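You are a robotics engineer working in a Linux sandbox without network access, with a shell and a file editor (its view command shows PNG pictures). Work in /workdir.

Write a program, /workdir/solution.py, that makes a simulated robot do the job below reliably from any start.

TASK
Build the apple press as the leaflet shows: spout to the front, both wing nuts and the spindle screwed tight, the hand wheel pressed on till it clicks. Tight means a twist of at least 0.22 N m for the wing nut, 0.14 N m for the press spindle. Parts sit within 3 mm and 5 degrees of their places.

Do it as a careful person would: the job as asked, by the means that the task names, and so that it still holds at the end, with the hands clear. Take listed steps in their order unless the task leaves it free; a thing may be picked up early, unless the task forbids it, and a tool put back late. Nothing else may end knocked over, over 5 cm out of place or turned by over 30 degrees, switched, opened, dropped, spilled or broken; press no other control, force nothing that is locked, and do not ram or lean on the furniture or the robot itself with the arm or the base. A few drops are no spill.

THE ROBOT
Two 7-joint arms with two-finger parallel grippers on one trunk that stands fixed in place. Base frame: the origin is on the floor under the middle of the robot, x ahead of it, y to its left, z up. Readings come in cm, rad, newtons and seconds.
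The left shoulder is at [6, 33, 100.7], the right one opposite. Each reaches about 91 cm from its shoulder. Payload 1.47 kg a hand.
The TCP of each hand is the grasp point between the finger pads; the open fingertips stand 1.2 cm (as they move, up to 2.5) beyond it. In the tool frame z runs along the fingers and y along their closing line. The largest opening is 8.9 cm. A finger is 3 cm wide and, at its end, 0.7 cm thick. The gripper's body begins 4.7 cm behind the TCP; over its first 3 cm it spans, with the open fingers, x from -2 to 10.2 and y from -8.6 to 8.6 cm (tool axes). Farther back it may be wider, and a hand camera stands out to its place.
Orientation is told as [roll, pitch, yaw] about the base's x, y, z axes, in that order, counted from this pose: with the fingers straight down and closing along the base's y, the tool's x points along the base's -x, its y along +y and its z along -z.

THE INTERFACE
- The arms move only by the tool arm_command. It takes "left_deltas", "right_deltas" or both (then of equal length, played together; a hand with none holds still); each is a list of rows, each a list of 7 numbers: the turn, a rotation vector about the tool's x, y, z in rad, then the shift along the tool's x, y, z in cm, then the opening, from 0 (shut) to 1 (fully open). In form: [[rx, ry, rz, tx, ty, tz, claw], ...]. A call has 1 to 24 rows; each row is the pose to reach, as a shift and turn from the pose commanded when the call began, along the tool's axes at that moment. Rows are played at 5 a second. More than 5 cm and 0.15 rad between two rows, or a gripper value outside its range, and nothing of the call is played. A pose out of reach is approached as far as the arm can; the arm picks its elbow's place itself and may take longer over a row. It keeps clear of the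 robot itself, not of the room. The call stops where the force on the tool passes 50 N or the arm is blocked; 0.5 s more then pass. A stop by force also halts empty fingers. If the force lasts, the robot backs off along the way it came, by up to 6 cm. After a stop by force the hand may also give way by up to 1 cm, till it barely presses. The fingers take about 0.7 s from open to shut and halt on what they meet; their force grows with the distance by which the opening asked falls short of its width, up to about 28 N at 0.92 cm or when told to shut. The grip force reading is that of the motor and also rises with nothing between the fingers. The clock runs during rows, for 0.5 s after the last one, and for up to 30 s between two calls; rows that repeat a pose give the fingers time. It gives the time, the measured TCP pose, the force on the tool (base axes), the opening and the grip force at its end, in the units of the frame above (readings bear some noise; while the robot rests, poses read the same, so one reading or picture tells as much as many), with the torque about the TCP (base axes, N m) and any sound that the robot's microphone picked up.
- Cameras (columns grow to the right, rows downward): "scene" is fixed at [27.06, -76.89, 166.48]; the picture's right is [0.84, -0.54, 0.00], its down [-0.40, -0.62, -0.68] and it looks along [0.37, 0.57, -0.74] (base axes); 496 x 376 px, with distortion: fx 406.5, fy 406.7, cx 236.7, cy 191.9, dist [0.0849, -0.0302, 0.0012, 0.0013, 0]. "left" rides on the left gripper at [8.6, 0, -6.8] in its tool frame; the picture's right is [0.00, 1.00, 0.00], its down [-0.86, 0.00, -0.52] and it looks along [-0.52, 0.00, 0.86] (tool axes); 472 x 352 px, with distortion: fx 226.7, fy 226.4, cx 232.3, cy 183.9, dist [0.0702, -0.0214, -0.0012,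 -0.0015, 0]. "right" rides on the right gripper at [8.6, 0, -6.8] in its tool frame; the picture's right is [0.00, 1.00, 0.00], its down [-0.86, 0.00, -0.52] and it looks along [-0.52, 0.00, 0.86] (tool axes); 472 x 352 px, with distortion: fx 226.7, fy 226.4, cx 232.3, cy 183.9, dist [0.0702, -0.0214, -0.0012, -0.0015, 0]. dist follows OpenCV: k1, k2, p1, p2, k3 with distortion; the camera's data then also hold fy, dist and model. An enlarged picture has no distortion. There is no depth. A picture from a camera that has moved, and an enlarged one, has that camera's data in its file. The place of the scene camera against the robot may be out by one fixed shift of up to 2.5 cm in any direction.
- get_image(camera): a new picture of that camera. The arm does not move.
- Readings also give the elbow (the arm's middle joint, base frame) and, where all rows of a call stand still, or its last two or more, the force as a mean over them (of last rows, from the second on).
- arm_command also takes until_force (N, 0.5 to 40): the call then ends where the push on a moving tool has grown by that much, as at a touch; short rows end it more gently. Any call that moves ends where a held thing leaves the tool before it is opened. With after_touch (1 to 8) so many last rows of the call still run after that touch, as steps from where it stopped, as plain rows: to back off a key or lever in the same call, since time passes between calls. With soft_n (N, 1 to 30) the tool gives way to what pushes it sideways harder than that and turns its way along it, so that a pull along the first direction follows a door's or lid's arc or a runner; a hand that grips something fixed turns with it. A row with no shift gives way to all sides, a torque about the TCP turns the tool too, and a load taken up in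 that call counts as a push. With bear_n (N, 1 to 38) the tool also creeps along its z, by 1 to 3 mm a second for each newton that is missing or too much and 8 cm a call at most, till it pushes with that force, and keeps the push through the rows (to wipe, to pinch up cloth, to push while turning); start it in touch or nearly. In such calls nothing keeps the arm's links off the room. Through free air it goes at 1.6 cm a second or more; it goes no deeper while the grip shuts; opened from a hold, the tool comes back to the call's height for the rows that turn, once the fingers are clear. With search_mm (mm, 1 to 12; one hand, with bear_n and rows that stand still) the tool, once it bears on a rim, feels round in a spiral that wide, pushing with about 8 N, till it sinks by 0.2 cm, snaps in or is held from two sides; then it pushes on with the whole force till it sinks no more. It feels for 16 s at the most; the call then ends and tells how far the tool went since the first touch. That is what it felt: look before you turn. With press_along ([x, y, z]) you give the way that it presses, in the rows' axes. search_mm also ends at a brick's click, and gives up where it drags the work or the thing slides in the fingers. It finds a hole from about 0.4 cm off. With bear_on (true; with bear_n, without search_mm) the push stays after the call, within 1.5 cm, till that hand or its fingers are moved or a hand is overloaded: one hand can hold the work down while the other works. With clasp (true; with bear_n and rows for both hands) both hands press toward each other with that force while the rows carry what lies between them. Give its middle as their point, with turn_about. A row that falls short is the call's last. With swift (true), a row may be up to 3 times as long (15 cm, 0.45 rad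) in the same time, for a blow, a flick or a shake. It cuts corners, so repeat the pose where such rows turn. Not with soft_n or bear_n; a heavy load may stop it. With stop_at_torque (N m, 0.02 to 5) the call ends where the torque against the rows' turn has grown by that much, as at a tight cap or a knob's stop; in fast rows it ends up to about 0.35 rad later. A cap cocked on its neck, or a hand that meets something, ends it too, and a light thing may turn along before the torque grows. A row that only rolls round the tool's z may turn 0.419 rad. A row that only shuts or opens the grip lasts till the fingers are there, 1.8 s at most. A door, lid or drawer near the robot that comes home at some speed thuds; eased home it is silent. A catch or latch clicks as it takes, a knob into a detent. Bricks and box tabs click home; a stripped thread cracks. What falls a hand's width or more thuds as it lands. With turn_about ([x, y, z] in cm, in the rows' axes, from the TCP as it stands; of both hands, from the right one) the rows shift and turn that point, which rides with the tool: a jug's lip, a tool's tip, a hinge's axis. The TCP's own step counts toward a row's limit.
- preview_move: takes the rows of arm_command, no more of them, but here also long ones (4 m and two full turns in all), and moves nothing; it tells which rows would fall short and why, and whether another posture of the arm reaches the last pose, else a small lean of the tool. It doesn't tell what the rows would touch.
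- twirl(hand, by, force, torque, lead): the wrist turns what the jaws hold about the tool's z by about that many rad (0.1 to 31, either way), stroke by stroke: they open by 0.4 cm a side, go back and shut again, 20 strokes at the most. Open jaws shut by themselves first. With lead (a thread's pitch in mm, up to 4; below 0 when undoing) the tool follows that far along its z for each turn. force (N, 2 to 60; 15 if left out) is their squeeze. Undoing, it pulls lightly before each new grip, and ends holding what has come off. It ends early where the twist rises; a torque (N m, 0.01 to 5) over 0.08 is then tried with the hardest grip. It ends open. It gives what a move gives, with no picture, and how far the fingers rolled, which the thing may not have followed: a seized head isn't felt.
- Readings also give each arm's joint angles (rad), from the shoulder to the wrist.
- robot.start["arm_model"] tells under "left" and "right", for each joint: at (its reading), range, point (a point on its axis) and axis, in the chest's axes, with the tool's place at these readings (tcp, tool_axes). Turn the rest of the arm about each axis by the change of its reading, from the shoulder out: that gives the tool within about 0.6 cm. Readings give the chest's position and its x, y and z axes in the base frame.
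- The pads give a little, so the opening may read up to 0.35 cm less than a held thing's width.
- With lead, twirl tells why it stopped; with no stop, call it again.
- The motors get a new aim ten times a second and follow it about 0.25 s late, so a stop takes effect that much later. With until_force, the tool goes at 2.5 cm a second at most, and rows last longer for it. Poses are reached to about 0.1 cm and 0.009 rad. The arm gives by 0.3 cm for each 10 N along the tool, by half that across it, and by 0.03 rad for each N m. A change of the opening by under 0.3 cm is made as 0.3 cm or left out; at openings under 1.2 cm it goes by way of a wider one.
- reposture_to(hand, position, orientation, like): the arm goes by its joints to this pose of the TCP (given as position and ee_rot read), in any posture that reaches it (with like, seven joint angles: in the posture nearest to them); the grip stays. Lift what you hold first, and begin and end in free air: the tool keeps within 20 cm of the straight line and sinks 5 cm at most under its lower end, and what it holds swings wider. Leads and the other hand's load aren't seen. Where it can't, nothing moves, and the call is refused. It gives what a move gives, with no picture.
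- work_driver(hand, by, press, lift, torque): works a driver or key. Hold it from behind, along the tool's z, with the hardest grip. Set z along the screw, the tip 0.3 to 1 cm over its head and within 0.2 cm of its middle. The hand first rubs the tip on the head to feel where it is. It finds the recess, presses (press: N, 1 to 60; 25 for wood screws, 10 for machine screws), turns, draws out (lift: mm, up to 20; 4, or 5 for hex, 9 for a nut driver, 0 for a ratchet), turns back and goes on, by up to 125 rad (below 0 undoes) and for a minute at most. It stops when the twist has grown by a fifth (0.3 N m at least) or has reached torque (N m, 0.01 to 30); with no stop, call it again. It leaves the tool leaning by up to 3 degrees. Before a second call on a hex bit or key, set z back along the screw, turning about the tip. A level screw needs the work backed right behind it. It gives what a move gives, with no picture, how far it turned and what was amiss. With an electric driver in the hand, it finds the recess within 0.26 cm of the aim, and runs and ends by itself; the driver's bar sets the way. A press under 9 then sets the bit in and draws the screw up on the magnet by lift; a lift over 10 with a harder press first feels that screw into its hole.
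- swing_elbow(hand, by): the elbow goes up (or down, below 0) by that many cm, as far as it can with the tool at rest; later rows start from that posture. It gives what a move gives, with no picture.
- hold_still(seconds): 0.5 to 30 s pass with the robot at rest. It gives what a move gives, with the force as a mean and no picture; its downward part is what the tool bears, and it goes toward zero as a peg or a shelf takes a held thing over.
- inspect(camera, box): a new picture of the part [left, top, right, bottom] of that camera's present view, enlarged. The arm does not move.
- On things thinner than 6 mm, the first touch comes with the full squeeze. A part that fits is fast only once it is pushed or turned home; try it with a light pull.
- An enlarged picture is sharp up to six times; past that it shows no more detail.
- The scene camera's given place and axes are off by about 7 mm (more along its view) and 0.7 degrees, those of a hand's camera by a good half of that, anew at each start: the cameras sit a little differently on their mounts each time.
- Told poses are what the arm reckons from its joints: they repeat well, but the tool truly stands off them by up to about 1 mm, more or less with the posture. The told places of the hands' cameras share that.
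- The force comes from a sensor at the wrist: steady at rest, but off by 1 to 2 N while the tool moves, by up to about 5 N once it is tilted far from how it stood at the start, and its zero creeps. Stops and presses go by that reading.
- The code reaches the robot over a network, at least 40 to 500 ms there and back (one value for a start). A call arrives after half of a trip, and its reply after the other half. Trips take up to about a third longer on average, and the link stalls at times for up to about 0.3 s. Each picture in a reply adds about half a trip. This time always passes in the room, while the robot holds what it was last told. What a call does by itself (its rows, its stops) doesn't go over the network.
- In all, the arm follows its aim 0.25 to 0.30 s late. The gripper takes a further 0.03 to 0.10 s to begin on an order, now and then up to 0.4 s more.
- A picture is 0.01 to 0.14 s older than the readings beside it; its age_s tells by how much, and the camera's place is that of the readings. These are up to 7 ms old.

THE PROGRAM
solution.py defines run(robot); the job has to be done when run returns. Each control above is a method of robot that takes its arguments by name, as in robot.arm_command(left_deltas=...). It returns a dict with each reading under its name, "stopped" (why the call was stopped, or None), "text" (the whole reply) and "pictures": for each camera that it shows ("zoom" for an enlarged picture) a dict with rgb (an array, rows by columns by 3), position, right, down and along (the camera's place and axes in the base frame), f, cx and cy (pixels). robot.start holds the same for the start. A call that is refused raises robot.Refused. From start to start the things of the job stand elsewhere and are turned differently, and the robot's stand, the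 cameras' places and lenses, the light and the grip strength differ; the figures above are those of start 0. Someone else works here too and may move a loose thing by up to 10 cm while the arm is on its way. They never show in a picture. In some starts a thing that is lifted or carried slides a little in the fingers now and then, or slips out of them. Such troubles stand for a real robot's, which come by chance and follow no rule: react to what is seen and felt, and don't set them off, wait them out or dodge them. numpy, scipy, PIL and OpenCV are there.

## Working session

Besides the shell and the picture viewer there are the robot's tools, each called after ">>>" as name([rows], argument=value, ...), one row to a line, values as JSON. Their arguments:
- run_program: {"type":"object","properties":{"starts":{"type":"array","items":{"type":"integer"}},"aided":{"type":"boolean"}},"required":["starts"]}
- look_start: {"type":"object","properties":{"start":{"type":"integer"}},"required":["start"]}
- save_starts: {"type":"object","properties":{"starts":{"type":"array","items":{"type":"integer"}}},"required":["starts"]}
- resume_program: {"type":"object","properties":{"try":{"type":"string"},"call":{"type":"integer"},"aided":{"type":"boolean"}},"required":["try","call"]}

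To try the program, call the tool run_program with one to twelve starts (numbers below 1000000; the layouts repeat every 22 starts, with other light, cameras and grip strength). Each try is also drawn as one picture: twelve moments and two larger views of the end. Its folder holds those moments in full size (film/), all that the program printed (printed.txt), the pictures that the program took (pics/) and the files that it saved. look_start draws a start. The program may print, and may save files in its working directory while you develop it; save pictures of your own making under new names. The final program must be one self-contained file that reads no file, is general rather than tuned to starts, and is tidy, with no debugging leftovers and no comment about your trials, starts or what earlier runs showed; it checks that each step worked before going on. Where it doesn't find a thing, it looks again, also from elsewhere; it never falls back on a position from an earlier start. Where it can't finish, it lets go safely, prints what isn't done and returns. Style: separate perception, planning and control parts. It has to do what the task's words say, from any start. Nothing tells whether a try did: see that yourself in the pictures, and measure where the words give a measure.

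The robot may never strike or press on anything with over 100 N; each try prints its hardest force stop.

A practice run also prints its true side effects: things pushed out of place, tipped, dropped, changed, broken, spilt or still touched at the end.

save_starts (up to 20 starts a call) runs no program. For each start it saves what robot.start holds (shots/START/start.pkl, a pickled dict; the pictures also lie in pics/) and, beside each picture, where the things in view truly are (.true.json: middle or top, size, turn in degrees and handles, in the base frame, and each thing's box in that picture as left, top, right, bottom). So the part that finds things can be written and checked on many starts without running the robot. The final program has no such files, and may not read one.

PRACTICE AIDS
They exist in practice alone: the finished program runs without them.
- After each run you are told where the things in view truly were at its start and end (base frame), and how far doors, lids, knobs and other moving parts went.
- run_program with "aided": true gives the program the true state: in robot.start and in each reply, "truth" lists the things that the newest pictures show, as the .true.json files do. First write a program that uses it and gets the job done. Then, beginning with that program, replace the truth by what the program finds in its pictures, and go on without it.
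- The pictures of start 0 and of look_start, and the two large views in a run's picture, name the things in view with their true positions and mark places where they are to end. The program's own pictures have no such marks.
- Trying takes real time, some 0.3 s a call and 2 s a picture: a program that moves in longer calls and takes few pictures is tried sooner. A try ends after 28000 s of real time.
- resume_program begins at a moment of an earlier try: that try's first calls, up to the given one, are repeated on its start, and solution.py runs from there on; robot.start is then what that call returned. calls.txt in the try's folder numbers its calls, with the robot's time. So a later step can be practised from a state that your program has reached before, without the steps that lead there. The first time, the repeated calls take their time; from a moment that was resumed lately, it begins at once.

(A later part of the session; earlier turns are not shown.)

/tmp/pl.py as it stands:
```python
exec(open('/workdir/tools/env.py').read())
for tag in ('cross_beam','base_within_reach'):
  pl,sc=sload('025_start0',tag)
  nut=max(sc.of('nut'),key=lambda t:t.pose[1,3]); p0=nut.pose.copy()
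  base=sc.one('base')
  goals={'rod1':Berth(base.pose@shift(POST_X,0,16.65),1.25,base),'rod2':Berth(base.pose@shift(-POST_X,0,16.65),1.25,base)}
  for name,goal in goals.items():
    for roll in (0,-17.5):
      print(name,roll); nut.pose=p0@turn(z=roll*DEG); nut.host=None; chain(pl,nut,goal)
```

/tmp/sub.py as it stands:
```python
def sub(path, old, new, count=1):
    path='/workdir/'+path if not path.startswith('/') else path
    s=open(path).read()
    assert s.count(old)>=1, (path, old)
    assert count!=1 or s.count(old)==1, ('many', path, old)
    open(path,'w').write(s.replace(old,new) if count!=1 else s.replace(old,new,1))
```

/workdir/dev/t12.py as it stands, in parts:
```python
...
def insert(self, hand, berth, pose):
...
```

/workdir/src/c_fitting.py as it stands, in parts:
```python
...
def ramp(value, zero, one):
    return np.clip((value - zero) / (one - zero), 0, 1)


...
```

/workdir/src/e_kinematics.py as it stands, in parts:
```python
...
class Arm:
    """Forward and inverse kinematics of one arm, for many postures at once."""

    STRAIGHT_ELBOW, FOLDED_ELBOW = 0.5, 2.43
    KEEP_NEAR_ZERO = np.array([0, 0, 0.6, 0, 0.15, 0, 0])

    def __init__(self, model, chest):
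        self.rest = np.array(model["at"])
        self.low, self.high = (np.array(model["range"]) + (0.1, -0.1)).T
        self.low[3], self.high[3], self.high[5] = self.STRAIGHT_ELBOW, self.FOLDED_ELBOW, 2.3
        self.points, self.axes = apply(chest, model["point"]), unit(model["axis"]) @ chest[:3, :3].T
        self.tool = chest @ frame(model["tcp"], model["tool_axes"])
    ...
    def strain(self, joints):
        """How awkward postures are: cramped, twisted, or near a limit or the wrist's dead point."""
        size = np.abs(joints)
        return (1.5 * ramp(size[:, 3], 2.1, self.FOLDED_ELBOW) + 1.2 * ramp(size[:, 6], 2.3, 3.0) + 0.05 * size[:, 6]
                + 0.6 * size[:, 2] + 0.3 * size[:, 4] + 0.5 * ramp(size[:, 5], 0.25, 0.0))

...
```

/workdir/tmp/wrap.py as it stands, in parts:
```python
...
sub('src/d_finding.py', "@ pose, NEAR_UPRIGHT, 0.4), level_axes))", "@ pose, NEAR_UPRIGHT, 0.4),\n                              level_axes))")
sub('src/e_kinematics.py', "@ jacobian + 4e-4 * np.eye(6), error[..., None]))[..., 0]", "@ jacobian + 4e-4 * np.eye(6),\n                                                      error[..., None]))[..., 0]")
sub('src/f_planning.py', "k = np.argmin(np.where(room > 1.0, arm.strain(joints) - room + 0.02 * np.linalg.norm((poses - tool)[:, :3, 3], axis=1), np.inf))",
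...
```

```bash
cd /workdir && cat src/b_parts.py
```

```text
# ======================================================================================
# Catalogue: the parts of the press and the hand
# ======================================================================================

POST_X, POST_TOP, ROD_TOP, BASE_TOP = 10.76, 9.5, 17.9, 1.29
PAN_FLOOR, DISC_FACE, DISC_TOP, SLOT_RADIUS, SLOT_FLOOR = 0.4, 1.8, 3.2, 4.9, 0.6
STAVE_LENGTH, SPACER_LENGTH, BEAM_TOP, BUSH_TOP = 7.5, 4.0, 2.4, 3.2
THREAD_LENGTH, COLLAR_TOP, PIN_TOP, HOLDER_FLOOR = 5.4, 7.0, 8.22, 0.5
HOOP_RECESS, HUB_TOP = 1.4, 2.6
BEAM_LEVEL, NUT_SLIDE, SPINDLE_SLIDE, SNAP_DEPTH = POST_TOP + SPACER_LENGTH, 1.25, 4.4, 0.12
FLIP = turn(x=PI)


@dataclass
class Site:
    """A place where the jaws can close on a part: across the y of `at`, coming along its -z or askew of it.

    The fingertips reach one of the `depths` beyond it; askew, the pads may stand off sideways by `offsets`.
    With `sink`, they are lowered that much more, so as to sweep the table as they shut.
    """
    at: np.ndarray
    width: float
    depths: tuple
    cost: float = 0.0
    askew: float = 90 * DEG
    offsets: tuple = (0, 0.5, 0.95)
    sink: float = 0.0


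@dataclass
class Kind:
    """A kind of thing.

    `stances` are the ways it can rest on the table, each with the range of yaws that change its outline much;
    `spins` are turns about its own axis that show only in details, and `twins` are turns that leave it the same.
    `tipped` lists leaning poses from which it falls upright when it is let go.
    """
    name: str
    shape: Shape
    colour: str
    stances: list
    twins: list = field(default_factory=lambda: [EYE])
    sites: list = field(default_factory=list)
    count: int = 1
    spins: list = field(default_factory=list)
    tipped: list = field(default_factory=list)

    @property
    def steady(self):
        """The stances in which it may be set down for a while, each with the range of yaws that differ."""
        return {"pan": [(EYE, 2 * PI)], "hoop": [(EYE, PI)], "disc": [(EYE, PI / 4)], "plate": self.stances[:1],
                "spacer": self.stances[:1], "stave": self.stances[:1], "nut": self.stances[:1]}.get(self.name, self.stances)


def turns(count, flips=False):
    return [turn(z=2 * PI * k / count) @ flip
            for k in range(count) for flip in ([EYE, flips] if flips is not False else [EYE])]


def spins(period, step=3):
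    return [turn(z=a * DEG) for a in np.arange(0, period, step)]


def on_side(height, lean=0.0):
    return shift(z=height) @ turn(x=PI / 2 - lean)


LABEL = Shape([Solid("label", BASE_TOP - 0.1, BASE_TOP, outline=rectangle(3.0, 1.13) + (8.54, -7.84))], 0.4)


def base_kind():
    solids = [Solid("green", 0, BASE_TOP, outline=rectangle(13, 9.5, 1.95, 5), bevel=(0, 0.15))]
    for side in (-1, 1):
        post = shift(side * POST_X)
        solids += [Solid("green", BASE_TOP, 1.9, 1.19, bevel=(0, 0.3), at=post),
                   Solid("steel", BASE_TOP, POST_TOP, 0.9, at=post), Solid("steel", POST_TOP, ROD_TOP, 0.37, at=post)]
        solids += [Solid("green", BASE_TOP, 2.47, 0.46, bevel=(0, 0.3), at=shift(side * x, y))
                   for x, y in ((1.52, -8.55), (7.1, 4.97))]
    label = line_mark(LABEL.solids[0].outline, BASE_TOP, 0.2)
    sites = [Site(shift(side * POST_X, 0, POST_TOP - 1.2) @ spin, 1.8, (1.4,), 0.0, 45 * DEG, (0,))
             for side in (-1, 1) for spin in turns(24)[:12]]
    return Kind("base", Shape(solids, 0.4, [label]), "green", [(EYE, PI)], sites=sites, spins=turns(2))


def pan_kind():
    solids = [Solid("white", 0, 2.19, 8.0, 7.69), Solid("blue", 2.19, 2.4, 8.0, 7.69),
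              Solid("white", PAN_FLOOR, 1.1, 0.8, bevel=(0, 0.2)),
              Solid("white", 7.9, 11.2, 0.6, at=shift(z=0.84) @ turn(x=PI / 2))]
    shape = Shape(solids + [Solid("white", 0, PAN_FLOOR, 7.9)], 0.4, drawn=solids)
    sites = [Site(spin @ shift(0, 7.77, 1.5), 0.47, (0.85, 0.75, 0.6, 0.35), askew=40 * DEG) for spin in turns(24)]
    sites += [Site(shift(0, -10.8, 0.84) @ turn(z=PI / 2), 1.2, (0.5,), 30.0, 40 * DEG, (0,))]
    return Kind("pan", shape, "blue", [(EYE, 0)], sites=sites, spins=spins(360))


def slot(k):
    return turn(z=k * PI / 4) @ shift(0, SLOT_RADIUS, SLOT_FLOOR)


def disc_kind():
    solids = [Solid("wood", 0, DISC_FACE, 6.3, bevel=(0, 0.08)), Solid("wood", DISC_FACE, DISC_TOP, 1.58, bevel=(0, 0.1))]
    slots = [line_mark(rectangle(1.62, 0.42), DISC_FACE - SLOT_FLOOR, 0.25, slot(k)) for k in range(8)]
    sites = [Site(shift(z=2.55) @ turn(z=k * PI / 12), 3.16, (0.6, 0.35), askew=45 * DEG) for k in range(3)]
    return Kind("disc", Shape(solids, 0.3, slots), "wood", [(EYE, 0)], turns(8), sites, spins=spins(45))


def stave_kind():
    twins = turns(2, about((0, 0, STAVE_LENGTH / 2), FLIP))
    end = edge_rows(spread((1.57, -0.3, 0.03), (1.57, 0.3, 0.03), 0.15), (0, 1, 0), (1, 0, 0), -UP, True)
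    shape = Shape([Solid("wood", 0, STAVE_LENGTH, outline=rectangle(1.6, 0.4, 0.1), bevel=(0.1, 0.1))], 0.2,
                  [moved_rows(twin, end) for twin in twins])
    sites = [Site(shift(z=6.3), 0.8, (1.0, 0.5)),
             Site(shift(z=6.4) @ turn(z=PI / 2), 3.2, (0.9, 0.4, 0.1), 0.8, offsets=(0, 0.5, -0.8, -1.2))]
    stances = [(on_side(0.4), PI), (on_side(1.6) @ turn(z=PI / 2), PI), (EYE, PI)]
    return Kind("stave", shape, "wood", stances, twins, sites, 8)


def hoop_kind():
    wall, flange = Solid("red", 0, 1.62, 6.02, 5.8), Solid("red", HOOP_RECESS, 1.62, 6.0, 4.7)
    lugs = [Solid("red", 0.2, 1.4, outline=rectangle(0.8, 1.05, 0.1), bevel=(0.08, 0.08), at=spin @ shift(0, 6.75))
            for spin in turns(2)]
    opening = flange.edges(0.3)
    opening = opening[(np.hypot(opening[:, 0], opening[:, 1]) < 5) & (opening[:, 12] > 0)]
    shape = Shape([wall, flange] + lugs, 0.3, [opening], [Solid("red", 0, 1.62, 6.02)] + lugs)
    sites = [Site(shift(0, y, 1.0) @ turn(z=PI / 2), 1.6, (0.8, 0.5, 0.25), 0.5, 50 * DEG) for y in (7.1, 7.7)]
    sites += [Site(turn(z=a * DEG) @ shift(0, 5.34, 1.0), 1.45, (0.8, 0.4), 3.0, 50 * DEG) for a in range(30, 151, 15)]
    return Kind("hoop", shape, "red", [(EYE, 0)], turns(2), sites, spins=spins(180))


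def plate_kind():
    solids = [Solid("wood", 0, 1.18, 4.35, bevel=(0.1, 0.1)), Solid("wood", 1.18, 6.1, 1.59, bevel=(0, 0.2)),
              Solid("steel", 6.1, 6.2, 1.04)]
    return Kind("plate", Shape(solids, 0.25), "wood", [(EYE, 0), (on_side(3.92, 29.5 * DEG) @ shift(z=-0.3), 2 * PI)],
                turns(24), [Site(shift(z=4.8), 3.18, (1.3, 0.7))])


def spacer_kind():
    ends = [round_mark(0.54, 0, 0.15, at) for at in (shift(z=SPACER_LENGTH), FLIP)]
    shape = Shape([Solid("brass", 0, SPACER_LENGTH, 1.09)], 0.15, ends)
    return Kind("spacer", shape, "brass", [(EYE, 0), (on_side(1.09), PI)],
                turns(24, about((0, 0, SPACER_LENGTH / 2), FLIP)),
                [Site(shift(z=3.0), 2.18, (1.0, 0.5), offsets=(0, 0.5, -0.7))], 2)


def beam_kind():
    solids = [block("green", (-12.6, 12.6), (-1.7, 1.7), (0, BEAM_TOP)), Solid("brass", BEAM_TOP, BUSH_TOP, 1.4)]
    marks = [round_mark(0.65, BUSH_TOP, 0.2)]
    marks += [round_mark(r, BEAM_TOP, 0.2, shift(side * POST_X)) for side in (-1, 1) for r in (0.7, 0.41)]
    return Kind("beam", Shape(solids, 0.35, marks), "green", [(EYE, PI)], turns(2),
                [Site(shift(z=1.5), 3.4, (1.2, 0.7), askew=40 * DEG)])


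def nut_kind():
    wing = [(0.8, 0.27), (1.95, 0.77), (2.25, 1.87), (1.72, 2.24), (0.8, 1.37)]
    solids = [Solid("steel", 0, 1.32, 0.9, 0.52)]
    solids += [Solid("steel", -0.17, 0.17, outline=wing, at=spin @ turn(x=PI / 2)) for spin in turns(2)]
    rolls = [turn(z=-17.5 * DEG), turn(z=17.5 * DEG)]
    sites = [Site(shift(z=1.87) @ turn(z=PI / 2), 4.5, (1.2, 0.7, 0.5, 0.35), offsets=(0, 0.5, -0.5, -0.7, -0.9))]
    sites += [Site(roll @ shift(z=2.2) @ turn(z=PI / 2) @ turn(y=side * PI / 2), 4.4, (0.74,), 2.0, 0, sink=0.4)
              for roll in rolls for side in (-1, 1)]
    sites += [Site(roll @ shift(z=1.12) @ turn(x=side * PI / 2), 2.24, (0.7,), 6.0, 0)
              for roll in [EYE] + rolls for side in (-1, 1)]
    sites += [Site(shift(z=1.32), 1.8, (0.85,), 30.0, 0)]
    stances = [(EYE, PI)] + [(on_side(0.9) @ roll, 2 * PI) for roll in [EYE] + rolls]
    return Kind("nut", Shape(solids, 0.1), "steel", stances, turns(2), sites, 2,
                tipped=[about((0, 0.9, 0), turn(x=-32 * DEG))])


def spindle_kind():
    solids = [Solid("steel", 0, THREAD_LENGTH, 0.56, bevel=(0.2, 0)),
              Solid("steel", THREAD_LENGTH, COLLAR_TOP, outline=polygon(1.4, 12), at=turn(z=PI / 12)),
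              Solid("steel", COLLAR_TOP, PIN_TOP, 0.49, bevel=(0, 0.12))]
    around = np.pad(polygon(1.0, 16), ((0, 0), (0, 1)))
    ridges = [edge_rows(0.6 * around + UP * z, np.cross(UP, around), around, around, True) for z in np.arange(0.2, 5.1, 0.3)]
    sites = [Site(shift(z=COLLAR_TOP - 0.8), 2.7, (0.9, 0.5), offsets=(0, 0.5, -0.5, -0.9)),
             Site(shift(z=COLLAR_TOP + 0.75), 0.98, (0.5,), 1.5, offsets=(0, 1.2)),
             Site(shift(z=THREAD_LENGTH - 1.7), 1.16, (0.5,), 2.0, offsets=(0, -0.9))]
    stances = [(on_side(0.55, 8.5 * DEG), 2 * PI)]
    return Kind("spindle", Shape(solids, 0.15, ridges), "steel", stances, turns(12), sites, spins=spins(30, 5))


def wheel_kind():
    solids = [Solid("red", 0, 1.0, 4.57, 3.77, bevel=(0.23, 0.23)), Solid("red", 0, HUB_TOP, 1.3, bevel=(0, 0.23))]
    solids += [Solid("red", 1.2, 3.9, 0.3, at=spin @ shift(z=0.55) @ turn(y=PI / 2)) for spin in turns(5)]
    sites = [Site(shift(z=1.8) @ turn(z=k * 14.4 * DEG), 2.6, (0.7, 0.4), askew=45 * DEG) for k in range(5)]
    return Kind("wheel", Shape(solids, 0.25), "red", [(EYE, 0)], turns(5), sites, spins=spins(72, 4))


def rack_slots(rack):
    return [rack @ shift(4.6 * (i - 1.5), y, 0.6) for i in range(4) for y in (-3.2, 3.2)]


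KINDS = {kind.name: kind for kind in (
    base_kind(), beam_kind(), pan_kind(), disc_kind(), hoop_kind(), wheel_kind(), plate_kind(),
    Kind("rack", Shape([block("brown", (-9.5, 9.5), (-5, 5), (0, 1.8))], 0.4), "brown", [(EYE, PI)], turns(2)),
    stave_kind(),
    Kind("holder", Shape([Solid("brown", 0, 2.8, 2.2)], 0.2, [round_mark(0.65, 2.8, 0.2)]), "brown", [(EYE, 0)]),
    spacer_kind(), spindle_kind(), nut_kind())}

LEAFLET = Shape([Solid("white", -25, 25, outline=[(0, 0), (24, 0), (24, 27), (14, 27)], at=turn(x=PI / 2))], 2.0, drawn=[])

FULL_OPENING = 8.88
CAMERA_MOUNT = shift(8.63, 0, -6.8) @ turn(y=-31.25 * DEG) @ turn(z=PI / 2)


def fingertip(opening):
    """How far the fingertips stand beyond the TCP; the linkage carries them forward as it shuts."""
    return np.sqrt(5.5 ** 2 - (opening / 2 - 0.893) ** 2) - 2.97


@functools.lru_cache(None)
def finger_outline(opening):
    """The two fingers as the hand's camera sees them, in the tool frame."""
    tip, solids = fingertip(opening) - 0.04, []
    for side in turns(2):
        at = side @ shift(0, opening / 2, tip) @ turn(x=-PI / 2)
        solids += [Solid("black", 0, 0.23, outline=rectangle(1.51, 1.876, 0.284, 3) + (0, 1.95), bevel=(0.05, 0), at=at),
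                   Solid("black", 0.23, 0.705, outline=rectangle(1.584, 1.95, 0.334, 3) + (0, 1.95), at=at),
                   Solid("black", 0.705, 1.36, outline=rectangle(0.857, 2, 0.686, 4) + (0, 2.8), at=at)]
    shape = Shape(solids, 0.12)
    shape.edges = shape.edges[shape.edges[:, 2] > tip - 2.9]
    shape.edges[:, 12] = 0
    return shape


@functools.lru_cache(None)
def finger_screen(opening):
    """Blocks that cover all that the fingers hide in the hand's picture, in the tool frame."""
    tip, y, solids = fingertip(opening), opening / 2, []
    for side in turns(2):
        solids += [block("black", (-1.65, 1.65), (y - 0.03, y + 0.8), (tip - 4.0, tip + 0.05), side),
                   block("black", (-0.95, 0.95), (y, y + 1.45), (tip - 4.0, tip - 0.7), side),
                   block("black", (-1.6, 1.6), (y - 0.1, y + 2.0), (tip - 6.0, tip - 3.8), side),
                   block("black", (-1.6, 1.6), (0.5 * y - 0.3, y + 5.0), (tip - 9.0, tip - 4.8), side)]
    return Shape(solids, 3.0, drawn=[])


@functools.lru_cache(None)
def hand_balls(opening):
    """Balls (x, y, z, radius) that cover the hand, in the tool frame; those on the pads have no radius."""
    tip, y = fingertip(opening), opening / 2
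    pad = [(x, tip - d) for x in np.linspace(-1.55, 1.55, 6) for d in np.arange(0, 4, 0.62)]
    pad = [(0.92 * x, z - 0.1) if abs(x) > 1.5 and z == tip else (x, z) for x, z in pad]
    half = [(x, y + out, z, 0) for x, z in pad for out in (0, 0.7)]
    half += [(x, y + 1.36, tip - d, 0) for x in (-0.7, 0, 0.7) for d in np.arange(1.0, 4.2, 0.6)]
    knuckle, elbow = np.array([y + 1.1, tip - 4.7]), np.array([0.8 * y + 4.3, tip - 6.7 - 0.25 * y])
    links = np.vstack([np.linspace(knuckle, elbow, 7), np.linspace(elbow, (4.5, -8.5), 4)])
    half += [(x, *p, 0.75) for p in links for x in (-0.4, 0.4)]
    half += [(x, *p, 0.7) for p in np.linspace(knuckle, (1.8, -5.2), 5) for x in (-0.8, 0.8)]
    half += [(x * (1.2 + 0.16 * d), side * (4.1 - 0.06 * d), -5.7 - d, 1.0) for d in np.arange(0, 10, 1.5)
             for x, side in ((-1, 0.15), (-1, 0.5), (-1, 0.9), (0, 1), (1, 0.9), (1, 0.5), (1, 0.15), (0, 0.3))]
    half += [(x, side, -5.1, 0.6) for x in (-1.6, 0, 1.6) for side in (0.3, 1.0, 1.7, 2.4, 3.1)]
    half = np.array(half)
    rest = [(9.2, 0, -8.1, 2.0), (-4.4, 0, -11.9, 2.6), (0, 0, -17, 4.4), (0, 0, -21, 4.4), (0, 0, -24.5, 4.6)]
    rest += [(*p, 1.0) for p in np.linspace((8, 0, -9), (3, 0, -12.2), 5)]
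    return np.vstack([half, half * (1, -1, 1, 1), rest])
```

```bash
cd /workdir && python3 - <<'E'
import sys; sys.path.insert(0,'tools')
from sub import sub
sub('src/e_kinematics.py',"STRAIGHT_ELBOW, FOLDED_ELBOW = 0.5, 2.43","STRAIGHT_ELBOW, BENT_ELBOW, FOLDED_ELBOW = 0.5, 2.43, 2.82")
sub('src/e_kinematics.py',"""        return (1.5 * ramp(size[:, 3], 2.1, self.FOLDED_ELBOW) + 1.2 * ramp(size[:, 6], 2.3, 3.0) + 0.05 * size[:, 6]
                + 0.6 * size[:, 2] + 0.3 * size[:, 4] + 0.5 * ramp(size[:, 5], 0.25, 0.0))""",
"""        return (1.5 * ramp(size[:, 3], 2.1, self.BENT_ELBOW) + 3.0 * ramp(size[:, 3], self.BENT_ELBOW, self.FOLDED_ELBOW)
                + 1.2 * ramp(size[:, 6], 2.3, 3.0) + 0.05 * size[:, 6]
                + 0.6 * size[:, 2] + 0.3 * size[:, 4] + 0.5 * ramp(size[:, 5], 0.25, 0.0))""")
E
grep -n "def ramp" -A4 src/a_geometry.py; cat tools/env.py; ./build.sh; (timeout 500 python3 tmp/pl.py 19 > tmp/pl19.txt 2>&1 &) ; timeout 500 python3 tmp/pl.py 21 > tmp/pl21.txt 2>&1; sleep 5; cat tmp/pl19.txt tmp/pl21.txt
```

```text
import os,sys,glob,json,pickle,time; os.environ['OMP_NUM_THREADS']='1'; os.environ['OPENBLAS_NUM_THREADS']='1'
sys.path.insert(0,'/workdir/tools')
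for _f in sorted(glob.glob('/workdir/src/[a-z]_*.py')): exec(compile(open(_f).read(),_f,'exec'))
cv2.setNumThreads(1); np.set_printoptions(suppress=True,linewidth=200,precision=3)
from mont import mont
def load(run,n):
    d=pickle.load(open(glob.glob(f'/workdir/runs/{run}/v{n:03d}.pkl')[0],'rb')); d['pic']=list(d['pictures'].values())[0]; return d
def toolpose(d):
    h=d['hand']; T=shift(*d[h+'_position']); T[:3,:3]=Rotation.from_euler('xyz',d[h+'_ee_rot']).as_matrix()@np.diag([-1,1,-1]); return T
def truth(s):
    T={}
    for c in('scene','left','right'):
        for t in json.load(open(f'/workdir/shots/{s}/pics/000_{c}.true.json'))['things']: T[(t['name'],tuple(t['centre']))]=t
    out=[]
    for t in T.values():
        n=t['name'].split()[-1]; P=shift(*t['centre'][:2],t['foot_top_z'][0])@turn(z=t['yaw']*DEG)
        out.append((n,P@shift(0,1.6) if n=='pan' else P))
    return out
def draw(v,items,sc=1.0,col=(0,255,0)):
    im=cv2.resize(np.clip(v.rgb[:,:,::-1],0,255).astype('u1'),None,fx=sc,fy=sc,interpolation=cv2.INTER_CUBIC)
    for sh,po in items:
        P,_=v.contour(sh,po,[o for o in items if o[1] is not po])
        for x,y in (v.project(P)+.5)*sc-.5: cv2.circle(im,(int(round(x*16)),int(round(y*16))),9,col,-1,cv2.LINE_AA,4)
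    return im
def vload(run,n):
    d=pickle.load(open(glob.glob(f'/workdir/runs/{run}*/v{n:04d}.pkl')[0],'rb'))
    v=View(d,d['tool']@d['mount'],[(finger_screen(round(d['width'],1)),d['tool'])],1.0,d['distance']); v.d=d
    v.rgb=v.rgb*np.float32(d['balance']); v.things=[Thing(KINDS[k],p,pl) for k,p,pl in d['things']]; return v
def bgr(v,gamma=1.0): return (255*(np.clip(v.rgb[:,:,::-1],0,255)/255)**gamma).astype('u1')
def sload(run,tag):
    st=pickle.load(open(glob.glob(f'/workdir/runs/{run}*/state_{tag}.pkl')[0],'rb'))
    s0=st['start']; chest=frame(s0['chest position'],s0['chest axes'])
    arms={n:Arm(s0['arm_model'][n],chest) for n in('right','left')}
    sc=Scene(st['level'],Solid('table',0,200,outline=st['table']),[Thing(KINDS[k],p,pl) for k,p,pl in st['things']])
    for t,k in zip(sc.things,st.get('hosts',[])): t.host=None if k is None else sc.things[k]
    return Planner(arms,sc),sc
def chain(pl,thing,goal):
    for k in range(4):
        t=time.time(); m=pl.next_move(thing,goal)
        if m is None: print('  NONE %.1fs'%(time.time()-t)); return False
        print('  c%.1f %s w%.1f t%.0f>%.0f'%(m.cost,m.take.hand,m.take.grip.site.width,180-tilt_of(m.take.tool)/DEG,180-tilt_of(m.leave.tool)/DEG),m.leave.part[:3,3].round(1),'tilt %.0f'%(tilt_of(m.leave.part)/DEG),m.target is goal,'%.1fs'%(time.time()-t))
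        thing.pose,thing.host=m.leave.part,m.target.host
        if m.target is goal: return True
def survey_views(run,small=True):
    d=glob.glob(f'/workdir/runs/{run}*')[0]; st=pickle.load(open(d+'/state_found.pkl','rb')); out=[]
    for k,f in enumerate(sorted(glob.glob(d+'/pics/*_zoom.json'),key=lambda f:int(os.path.basename(f).split('_')[0]))[6:21]):
        if (k%3!=0)!=small: continue
        j=json.load(open(f)); j['rgb']=cv2.imread(f[:-4]+'png')[:,:,::-1]; mount,bal,_=st['hands'][STATIONS[k//3][0]]
        tool=frame(j['position'],[j['right'],j['down'],j['along']]); u,_,w=np.linalg.svd(tool[:3,:3]); tool[:3,:3]=u@w; tool=tool@inv(CAMERA_MOUNT)
        out.append(View(j,tool@mount,[(finger_screen(8.9),tool)],bal))
    return out
2854 solution.py
left 47 [0. 0. 0.]; left 21 [0. 0. 0.]; right -6 [0. 0. 0.]; right -33 [0. 0. 0.]; right -60 [0. 0. 0.]; wheel [(array([ 64., -47.,  75.]), np.float64(0.0))]
holder [(array([ 64., -32.,  75.]), np.float64(0.0))]
spindle [(array([ 64., -32.,  79.]), np.float64(0.0))]
nut [(array([ 53., -32.,  75.]), np.float64(0.0)), (array([ 60., -25.,  75.]), np.float64(1.6))]
leaflet [90.753 -0.778 74.   ]
shortfall -6.682209725102517 (np.float64(2.220446049250313e-15), np.float64(7.845680003902116e-17))
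juice pan ['right c1.2 t0>0 [73. -1. 75.]'] 2
basket disc ['right c0.2 t0>0 [73. -1. 76.]'] 1
stave 1 ['right c1.7 t22>22 [78. -1. 76.]'] 5
stave 2 ['right c1.4 t22>22 [68. -1. 76.]'] 3
stave 3 ['right c1.1 t0>0 [77. -4. 76.]'] 2
stave 4 ['right c1.1 t0>0 [77.  3. 76.]'] 3
stave 5 ['right c1.3 t8>8 [70.  3. 76.]'] 2
stave 6 ['right c2.0 t8>8 [70. -4. 76.]'] 3
stave 7 ['right c1.8 t8>8 [73. -6. 76.]'] 3
stave 8 ['right c2.1 t0>0 [73.  4. 76.]'] 2
basket hoop ['right c1.3 t0>0 [73. -1. 82.]'] 1
pressing plate ['right c0.8 t8>8 [73. -1. 79.]'] 5
first spacer ['right c1.2 t8>8 [84. -1. 84.]'] 13
second spacer ['right c3.2 t15>15 [63. -0. 84.]'] 2
cross beam ['right c4.7 t0>0 [73. -1. 88.]'] 1
first wing nut ['right c5.7 t8>8 [84. -1. 91.]', 'right'] 1
left 47 [0. 0. 0.]; left 21 [0. 0. 0.]; right -6 [0. 0. 0.]; right -33 [0. 0. 0.]; right -60 [0. 0. 0.]; wheel [(array([ 56., -46.,  75.]), np.float64(0.0))]
holder [(array([ 64., -33.,  75.]), np.float64(0.0))]
spindle [(array([ 64., -33.,  79.]), np.float64(0.0))]
nut [(array([ 55., -32.,  75.]), np.float64(0.0)), (array([ 55., -23.,  75.]), np.float64(1.6))]
leaflet [92.537 -8.318 74.   ]
shortfall -6.498602065952149 (np.float64(5.329070518200751e-15), np.float64(5.551115123125783e-17))
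juice pan ['right c4.8 t15>15 [75. -8. 75.]'] 2
basket disc ['right c0.3 t0>0 [75. -8. 76.]'] 1
stave 1 ['right c1.8 t22>22 [70. -9. 76.]'] 4
stave 2 ['right c1.8 t22>22 [80. -8. 76.]'] 4
stave 3 ['right c1.4 t8>8 [71. -5. 76.]'] 2
stave 4 ['right c1.8 t8>8 [ 72. -12.  76.]'] 2
stave 5 ['right c1.1 t0>0 [ 79. -12.  76.]'] 2
stave 6 ['right c1.2 t8>8 [78. -5. 76.]'] 3
stave 7 ['right c1.3 t0>0 [75. -3. 76.]'] 2
stave 8 ['right c2.1 t8>8 [ 75. -13.  76.]'] 1
basket hoop ['right c1.3 t0>0 [75. -8. 82.]'] 2
pressing plate ['right c0.7 t0>0 [75. -8. 79.]'] 5
first spacer ['right c1.9 t8>8 [64. -9. 84.]'] 7
second spacer ['right c2.5 t8>8 [86. -8. 84.]'] 5
cross beam ['right c4.1 t8>8 [75. -8. 88.]'] 1
first wing nut ['right c5.1 t22>22 [64. -9. 91.]', 'right'] 1
second wing nut ['right c8.9 t15>43 [ 80. -30.  74.]', 'right c0.1 t0>0 [86. -8. 91.]', 'right'] 12
spindle ['right c1.7 t8>8 [75. -8. 86.]', 'right'] 2
hand wheel ['right c1.7 t8>8 [75. -8. 92.]', 'right'] 1
```

```bash
cd /workdir && sed -n 318,375p src/f_planning.py
```

```text
        others = scene.obstacles([thing]) + list(keep_out)
        cells = lattice(2.0, 100, 100, 0) + UP * scene.level
        radii = np.array([np.linalg.norm(cells[:, :2] - arm.shoulder[:2], axis=1) for arm in self.arms.values()])
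        keep = (radii.min(0) < 70) & (scene.table.distance(cells) < -0.5)
        cells, radii = cells[keep], radii[:, keep]
        efforts = np.vstack([np.where(radii < 70, ramp(np.abs(radii - 58), 4, 12), np.inf), 5 * ramp(radii.max(0), 60, 100)])
        efforts += 0.8 * ramp(scene.table.distance(cells), -8, -2)
        for stance, period, lean, price in self.stances_for(thing):
            for yaw in np.arange(0, max(period, 0.1) - 0.01, min(max(period, 0.1), PI / 6)):
                pose = turn(z=yaw) @ stance
                middle = apply(pose, kind.shape.middle)
                pose = shift(-middle[0], -middle[1]) @ pose
                points = apply(pose, thinned(kind.shape.points, 120)) + cells[:, None]
                room = clearance(np.pad(points, ((0, 0), (0, 0), (0, 1))), others)
                inside = scene.table.distance(points.reshape(-1, 3)).reshape(len(cells), -1).max(1) < 0
                around = clearance(np.pad(cells + 3 * UP, ((0, 0), (0, 1)), constant_values=5.0)[:, None], others)
                travel = np.linalg.norm(cells - thing.middle, axis=1)
                for effort in efforts:
                    cost = (price + effort + 2 * ramp(room, FAR, 1.0) + 0.2 * (FAR - around) + 0.012 * travel
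                            + np.where(inside & (room > 1.0), 0, np.inf))
                    for _ in range(per_turn):
                        k = np.argmin(cost)
                        if np.isfinite(cost[k]):
                            rest = shift(*cells[k]) @ pose
                            found.append((cost[k], Berth(rest) if lean is None else Berth(rest @ lean, fallen=rest)))
                        cost[np.linalg.norm(cells - cells[k], axis=1) < 9] = np.inf
        for host, pose in sockets(kind, scene.things):
            depth = apply(host.pose, host.kind.shape.points)[:, 2].max() - pose[2, 3]
            if host is not thing.host and not host.placed and not overlaps(kind.shape, shift(z=depth) @ pose, others, 0.1):
                found.append((0.5, Berth(pose, depth, host)))
        return sorted(found, key=lambda entry: entry[0])

    def routable(self, thing, plan):
        """The move that `plan` gives, planned anew till the loaded hand has a route for it, a roomy one if possible."""
        banned = len(self.banned)
        for roomy in (True, False):
            for _ in range(12):
                if (move := plan()) is None:
                    break
                if (hold := self.obstructed(thing, move, roomy)) is None:
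                    return move
                self.ban(hold)
            del self.banned[banned:]
        raise Trouble("no way to move the " + thing.kind.name)

    def obstructed(self, thing, move, roomy):
        """None if the loaded hand has a route for a move, else the hold that is to blame."""
        arm, grip, holds = self.arms[move.take.hand], move.take.grip, (move.take, move.leave)
        balls = hand_with(grip.site.width, (thing.kind.shape, inv(grip.tool)))
        poses = [shift(z=berth.entry + HOVER) @ hold.tool for hold, berth in zip(holds, (move.source, move.target))]
        ends = [(pose, arm.solve(pose, hold.joints)[0][0], balls) for hold, pose in zip(holds, poses)]
        with contextlib.suppress(Trouble):
            self.route(move.take.hand, *ends, [thing], roomy)
            return None
        obstacles, floor = self.scene.obstacles([thing]), self.scene.level + LOOSE_HEIGHT
        headroom = [max([pose[2, 3] for _, pose, _ in self.exits(arm, end, balls, obstacles, floor, ROOMY)], default=0)
                    for end in ends]
        return holds[np.argmin(headroom)]
```

```bash
cd /workdir && cat tmp/pl19.txt | tail -4; ls -la --time-style=full-iso runs | tail -20; awk 'length>126' solution.py | wc -l
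```

```text
first spacer ['right c1.2 t8>8 [84. -1. 84.]'] 13
second spacer ['right c3.2 t15>15 [63. -0. 84.]'] 2
cross beam ['right c4.7 t0>0 [73. -1. 88.]'] 1
first wing nut ['right c5.7 t8>8 [84. -1. 91.]', 'right'] 1
drwxr-xr-x  4 agent agent 20480 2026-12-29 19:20:22.168584550 +0000 051_start49
drwxr-xr-x  4 agent agent 16384 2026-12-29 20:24:57.116747989 +0000 052_start50
drwxr-xr-x  4 agent agent 12288 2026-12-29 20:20:39.864737139 +0000 052_start51
drwxr-xr-x  4 agent agent 16384 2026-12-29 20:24:16.376746271 +0000 052_start52
drwxr-xr-x  4 agent agent 20480 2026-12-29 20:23:54.448745346 +0000 052_start53
drwxr-xr-x  4 agent agent  4096 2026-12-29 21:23:30.616896183 +0000 053_start44
drwxr-xr-x  4 agent agent  4096 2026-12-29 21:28:49.880909649 +0000 054_start44
drwxr-xr-x  4 agent agent  4096 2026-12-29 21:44:29.060949262 +0000 055_start44
drwxr-xr-x  4 agent agent  4096 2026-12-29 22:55:41.629129471 +0000 056_start12
drwxr-xr-x  4 agent agent  4096 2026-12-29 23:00:48.157142400 +0000 056_start13
drwxr-xr-x  4 agent agent  4096 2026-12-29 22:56:41.073131979 +0000 056_start14
drwxr-xr-x  4 agent agent 12288 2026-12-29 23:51:46.901271413 +0000 057_start14
drwxr-xr-x  4 agent agent  4096 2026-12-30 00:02:41.173299009 +0000 058_start14
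drwxr-xr-x  4 agent agent  4096 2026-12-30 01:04:59.357456679 +0000 059_start15
drwxr-xr-x  4 agent agent  4096 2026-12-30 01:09:11.073467296 +0000 059_start16
drwxr-xr-x  4 agent agent  4096 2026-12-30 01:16:00.253484555 +0000 059_start17
drwxr-xr-x  4 agent agent  4096 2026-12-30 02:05:46.077610492 +0000 060_start46
drwxr-xr-x  4 agent agent  4096 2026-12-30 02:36:18.441687778 +0000 061_start18
drwxr-xr-x  4 agent agent  4096 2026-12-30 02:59:52.669747428 +0000 061_start19
drwxr-xr-x  4 agent agent  4096 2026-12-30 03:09:32.033771864 +0000 063_start19
0
```

```bash
cd /workdir && for d in runs/0[3-6]*; do f=$(ls -tr --time-style=+%H:%M -l $d/pics 2>/dev/null | sed -n 2p | awk '{print $6}'); l=$(ls -t --time-style=+%H:%M -l $d/pics 2>/dev/null | sed -n 2p | awk '{print $6}'); echo $d first $f last $l npics $(ls $d/pics 2>/dev/null | grep -c png) calls $(wc -l < $d/calls.txt) end $(stat -c %y $d/printed.txt | cut -c6-16); done; cat tmp/pl19.txt | tail -4
```

```text
runs/031_start4 first 00:00 last 00:00 npics 171 calls 684 end 12-29 05:30
runs/031_start5 first 00:00 last 00:00 npics 183 calls 744 end 12-29 05:30
runs/031_start6 first 00:00 last 00:00 npics 479 calls 1241 end 12-29 05:32
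runs/031_start7 first 00:00 last 00:00 npics 164 calls 646 end 12-29 05:24
runs/032_start7 first 00:00 last 00:00 npics 258 calls 979 end 12-29 06:16
runs/033_start7 first 00:00 last 00:00 npics 81 calls 707 end 12-29 06:54
runs/034_start10 first 00:00 last 00:00 npics 170 calls 673 end 12-29 07:50
runs/034_start11 first 00:00 last 00:00 npics 193 calls 805 end 12-29 07:55
runs/034_start8 first 00:00 last 00:00 npics 177 calls 686 end 12-29 07:51
runs/034_start9 first 00:00 last 00:00 npics 194 calls 808 end 12-29 07:58
runs/036_start9 first 00:00 last 00:00 npics 41 calls 843 end 12-29 09:15
runs/037_start22 first 00:00 last 00:00 npics 188 calls 753 end 12-29 10:12
runs/037_start23 first 00:00 last 00:00 npics 178 calls 708 end 12-29 10:08
runs/037_start24 first 00:00 last 00:00 npics 184 calls 743 end 12-29 10:10
runs/037_start28 first 00:00 last 00:00 npics 180 calls 721 end 12-29 10:11
runs/040_start25 first 00:00 last 00:00 npics 181 calls 739 end 12-29 12:10
runs/040_start26 first 00:00 last 00:00 npics 186 calls 754 end 12-29 12:14
runs/040_start27 first 00:00 last 00:00 npics 182 calls 747 end 12-29 12:11
runs/040_start29 first 00:00 last 00:00 npics 170 calls 672 end 12-29 12:04
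runs/040_start30 first 00:00 last 00:00 npics 173 calls 677 end 12-29 12:08
runs/040_start32 first 00:00 last 00:00 npics 187 calls 742 end 12-29 12:10
runs/041_start31 first 00:00 last 00:00 npics 182 calls 743 end 12-29 13:15
runs/041_start33 first 00:00 last 00:00 npics 187 calls 776 end 12-29 13:16
runs/041_start45 first 00:00 last 00:00 npics 100 calls 372 end 12-29 12:37
runs/041_start47 first 00:00 last 00:00 npics 180 calls 737 end 12-29 13:12
runs/042_start33 first 00:00 last 00:00 npics 2 calls 174 end 12-29 13:26
runs/043_start33 first 00:00 last 00:00 npics 186 calls 755 end 12-29 15:07
runs/043_start45 first 00:00 last 00:00 npics 176 calls 680 end 12-29 15:06
runs/044_start31 first 00:00 last 00:00 npics 163 calls 805 end 12-29 15:52
runs/045_start31 first 00:00 last 00:00 npics 150 calls 719 end 12-29 16:21
runs/046_start31 first 00:00 last 00:00 npics 42 calls 447 end 12-29 16:34
runs/047_start31 first 00:00 last 00:00 npics 19 calls 527 end 12-29 16:49
runs/048_start31 first 00:00 last 00:00 npics 62 calls 537 end 12-29 17:03
runs/049_start31 first 00:00 last 00:00 npics 235 calls 915 end 12-29 17:33
runs/050_start31 first 00:00 last 00:00 npics 198 calls 813 end 12-29 18:09
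runs/051_start44 first 00:00 last 00:00 npics 164 calls 652 end 12-29 19:00
runs/051_start46 first 00:00 last 00:00 npics 193 calls 811 end 12-29 19:18
runs/051_start48 first 00:00 last 00:00 npics 180 calls 710 end 12-29 19:11
runs/051_start49 first 00:00 last 00:00 npics 193 calls 858 end 12-29 19:19
runs/052_start50 first 00:00 last 00:00 npics 180 calls 734 end 12-29 20:24
runs/052_start51 first 00:00 last 00:00 npics 175 calls 691 end 12-29 20:19
runs/052_start52 first 00:00 last 00:00 npics 180 calls 703 end 12-29 20:23
runs/052_start53 first 00:00 last 00:00 npics 188 calls 759 end 12-29 20:22
runs/053_start44 first 00:00 last 00:00 npics 23 calls 714 end 12-29 21:22
runs/054_start44 first 00:00 last 00:00 npics 6 calls 652 end 12-29 21:28
runs/055_start44 first 00:00 last 00:00 npics 27 calls 734 end 12-29 21:43
runs/056_start12 first 00:00 last 00:00 npics 170 calls 645 end 12-29 22:54
runs/056_start13 first 00:00 last 00:00 npics 186 calls 737 end 12-29 22:59
runs/056_start14 first 00:00 last 00:00 npics 537 calls 1389 end 12-29 22:55
runs/057_start14 first 00:00 last 00:00 npics 124 calls 488 end 12-29 23:41
runs/058_start14 first 00:00 last 00:00 npics 11 calls 230 end 12-30 00:02
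runs/059_start15 first 00:00 last 00:00 npics 176 calls 706 end 12-30 01:04
runs/059_start16 first 00:00 last 00:00 npics 322 calls 1042 end 12-30 01:07
runs/059_start17 first 00:00 last 00:00 npics 212 calls 886 end 12-30 01:14
runs/060_start46 first 00:00 last 00:00 npics 90 calls 567 end 12-30 02:04
runs/061_start18 first 00:00 last 00:00 npics 110 calls 414 end 12-30 02:35
runs/061_start19 first 00:00 last 00:00 npics 788 calls 1608 end 12-30 02:58
runs/063_start19 first 00:00 last 00:00 npics 3 calls 18 end 12-30 03:09
first wing nut ['right c5.7 t8>8 [84. -1. 91.]', 'right'] 1
second wing nut ['right c16.1 t0>0 [ 79. -30.  75.]', 'right c7.3 t0>60 [ 80. -30.  74.]', 'right c1.0 t8>8 [63. -0. 91.]', 'right'] 42
spindle ['right c1.8 t8>8 [73. -1. 86.]', 'right'] 1
hand wheel ['right c0.5 t8>8 [73. -1. 92.]', 'right'] 1
```

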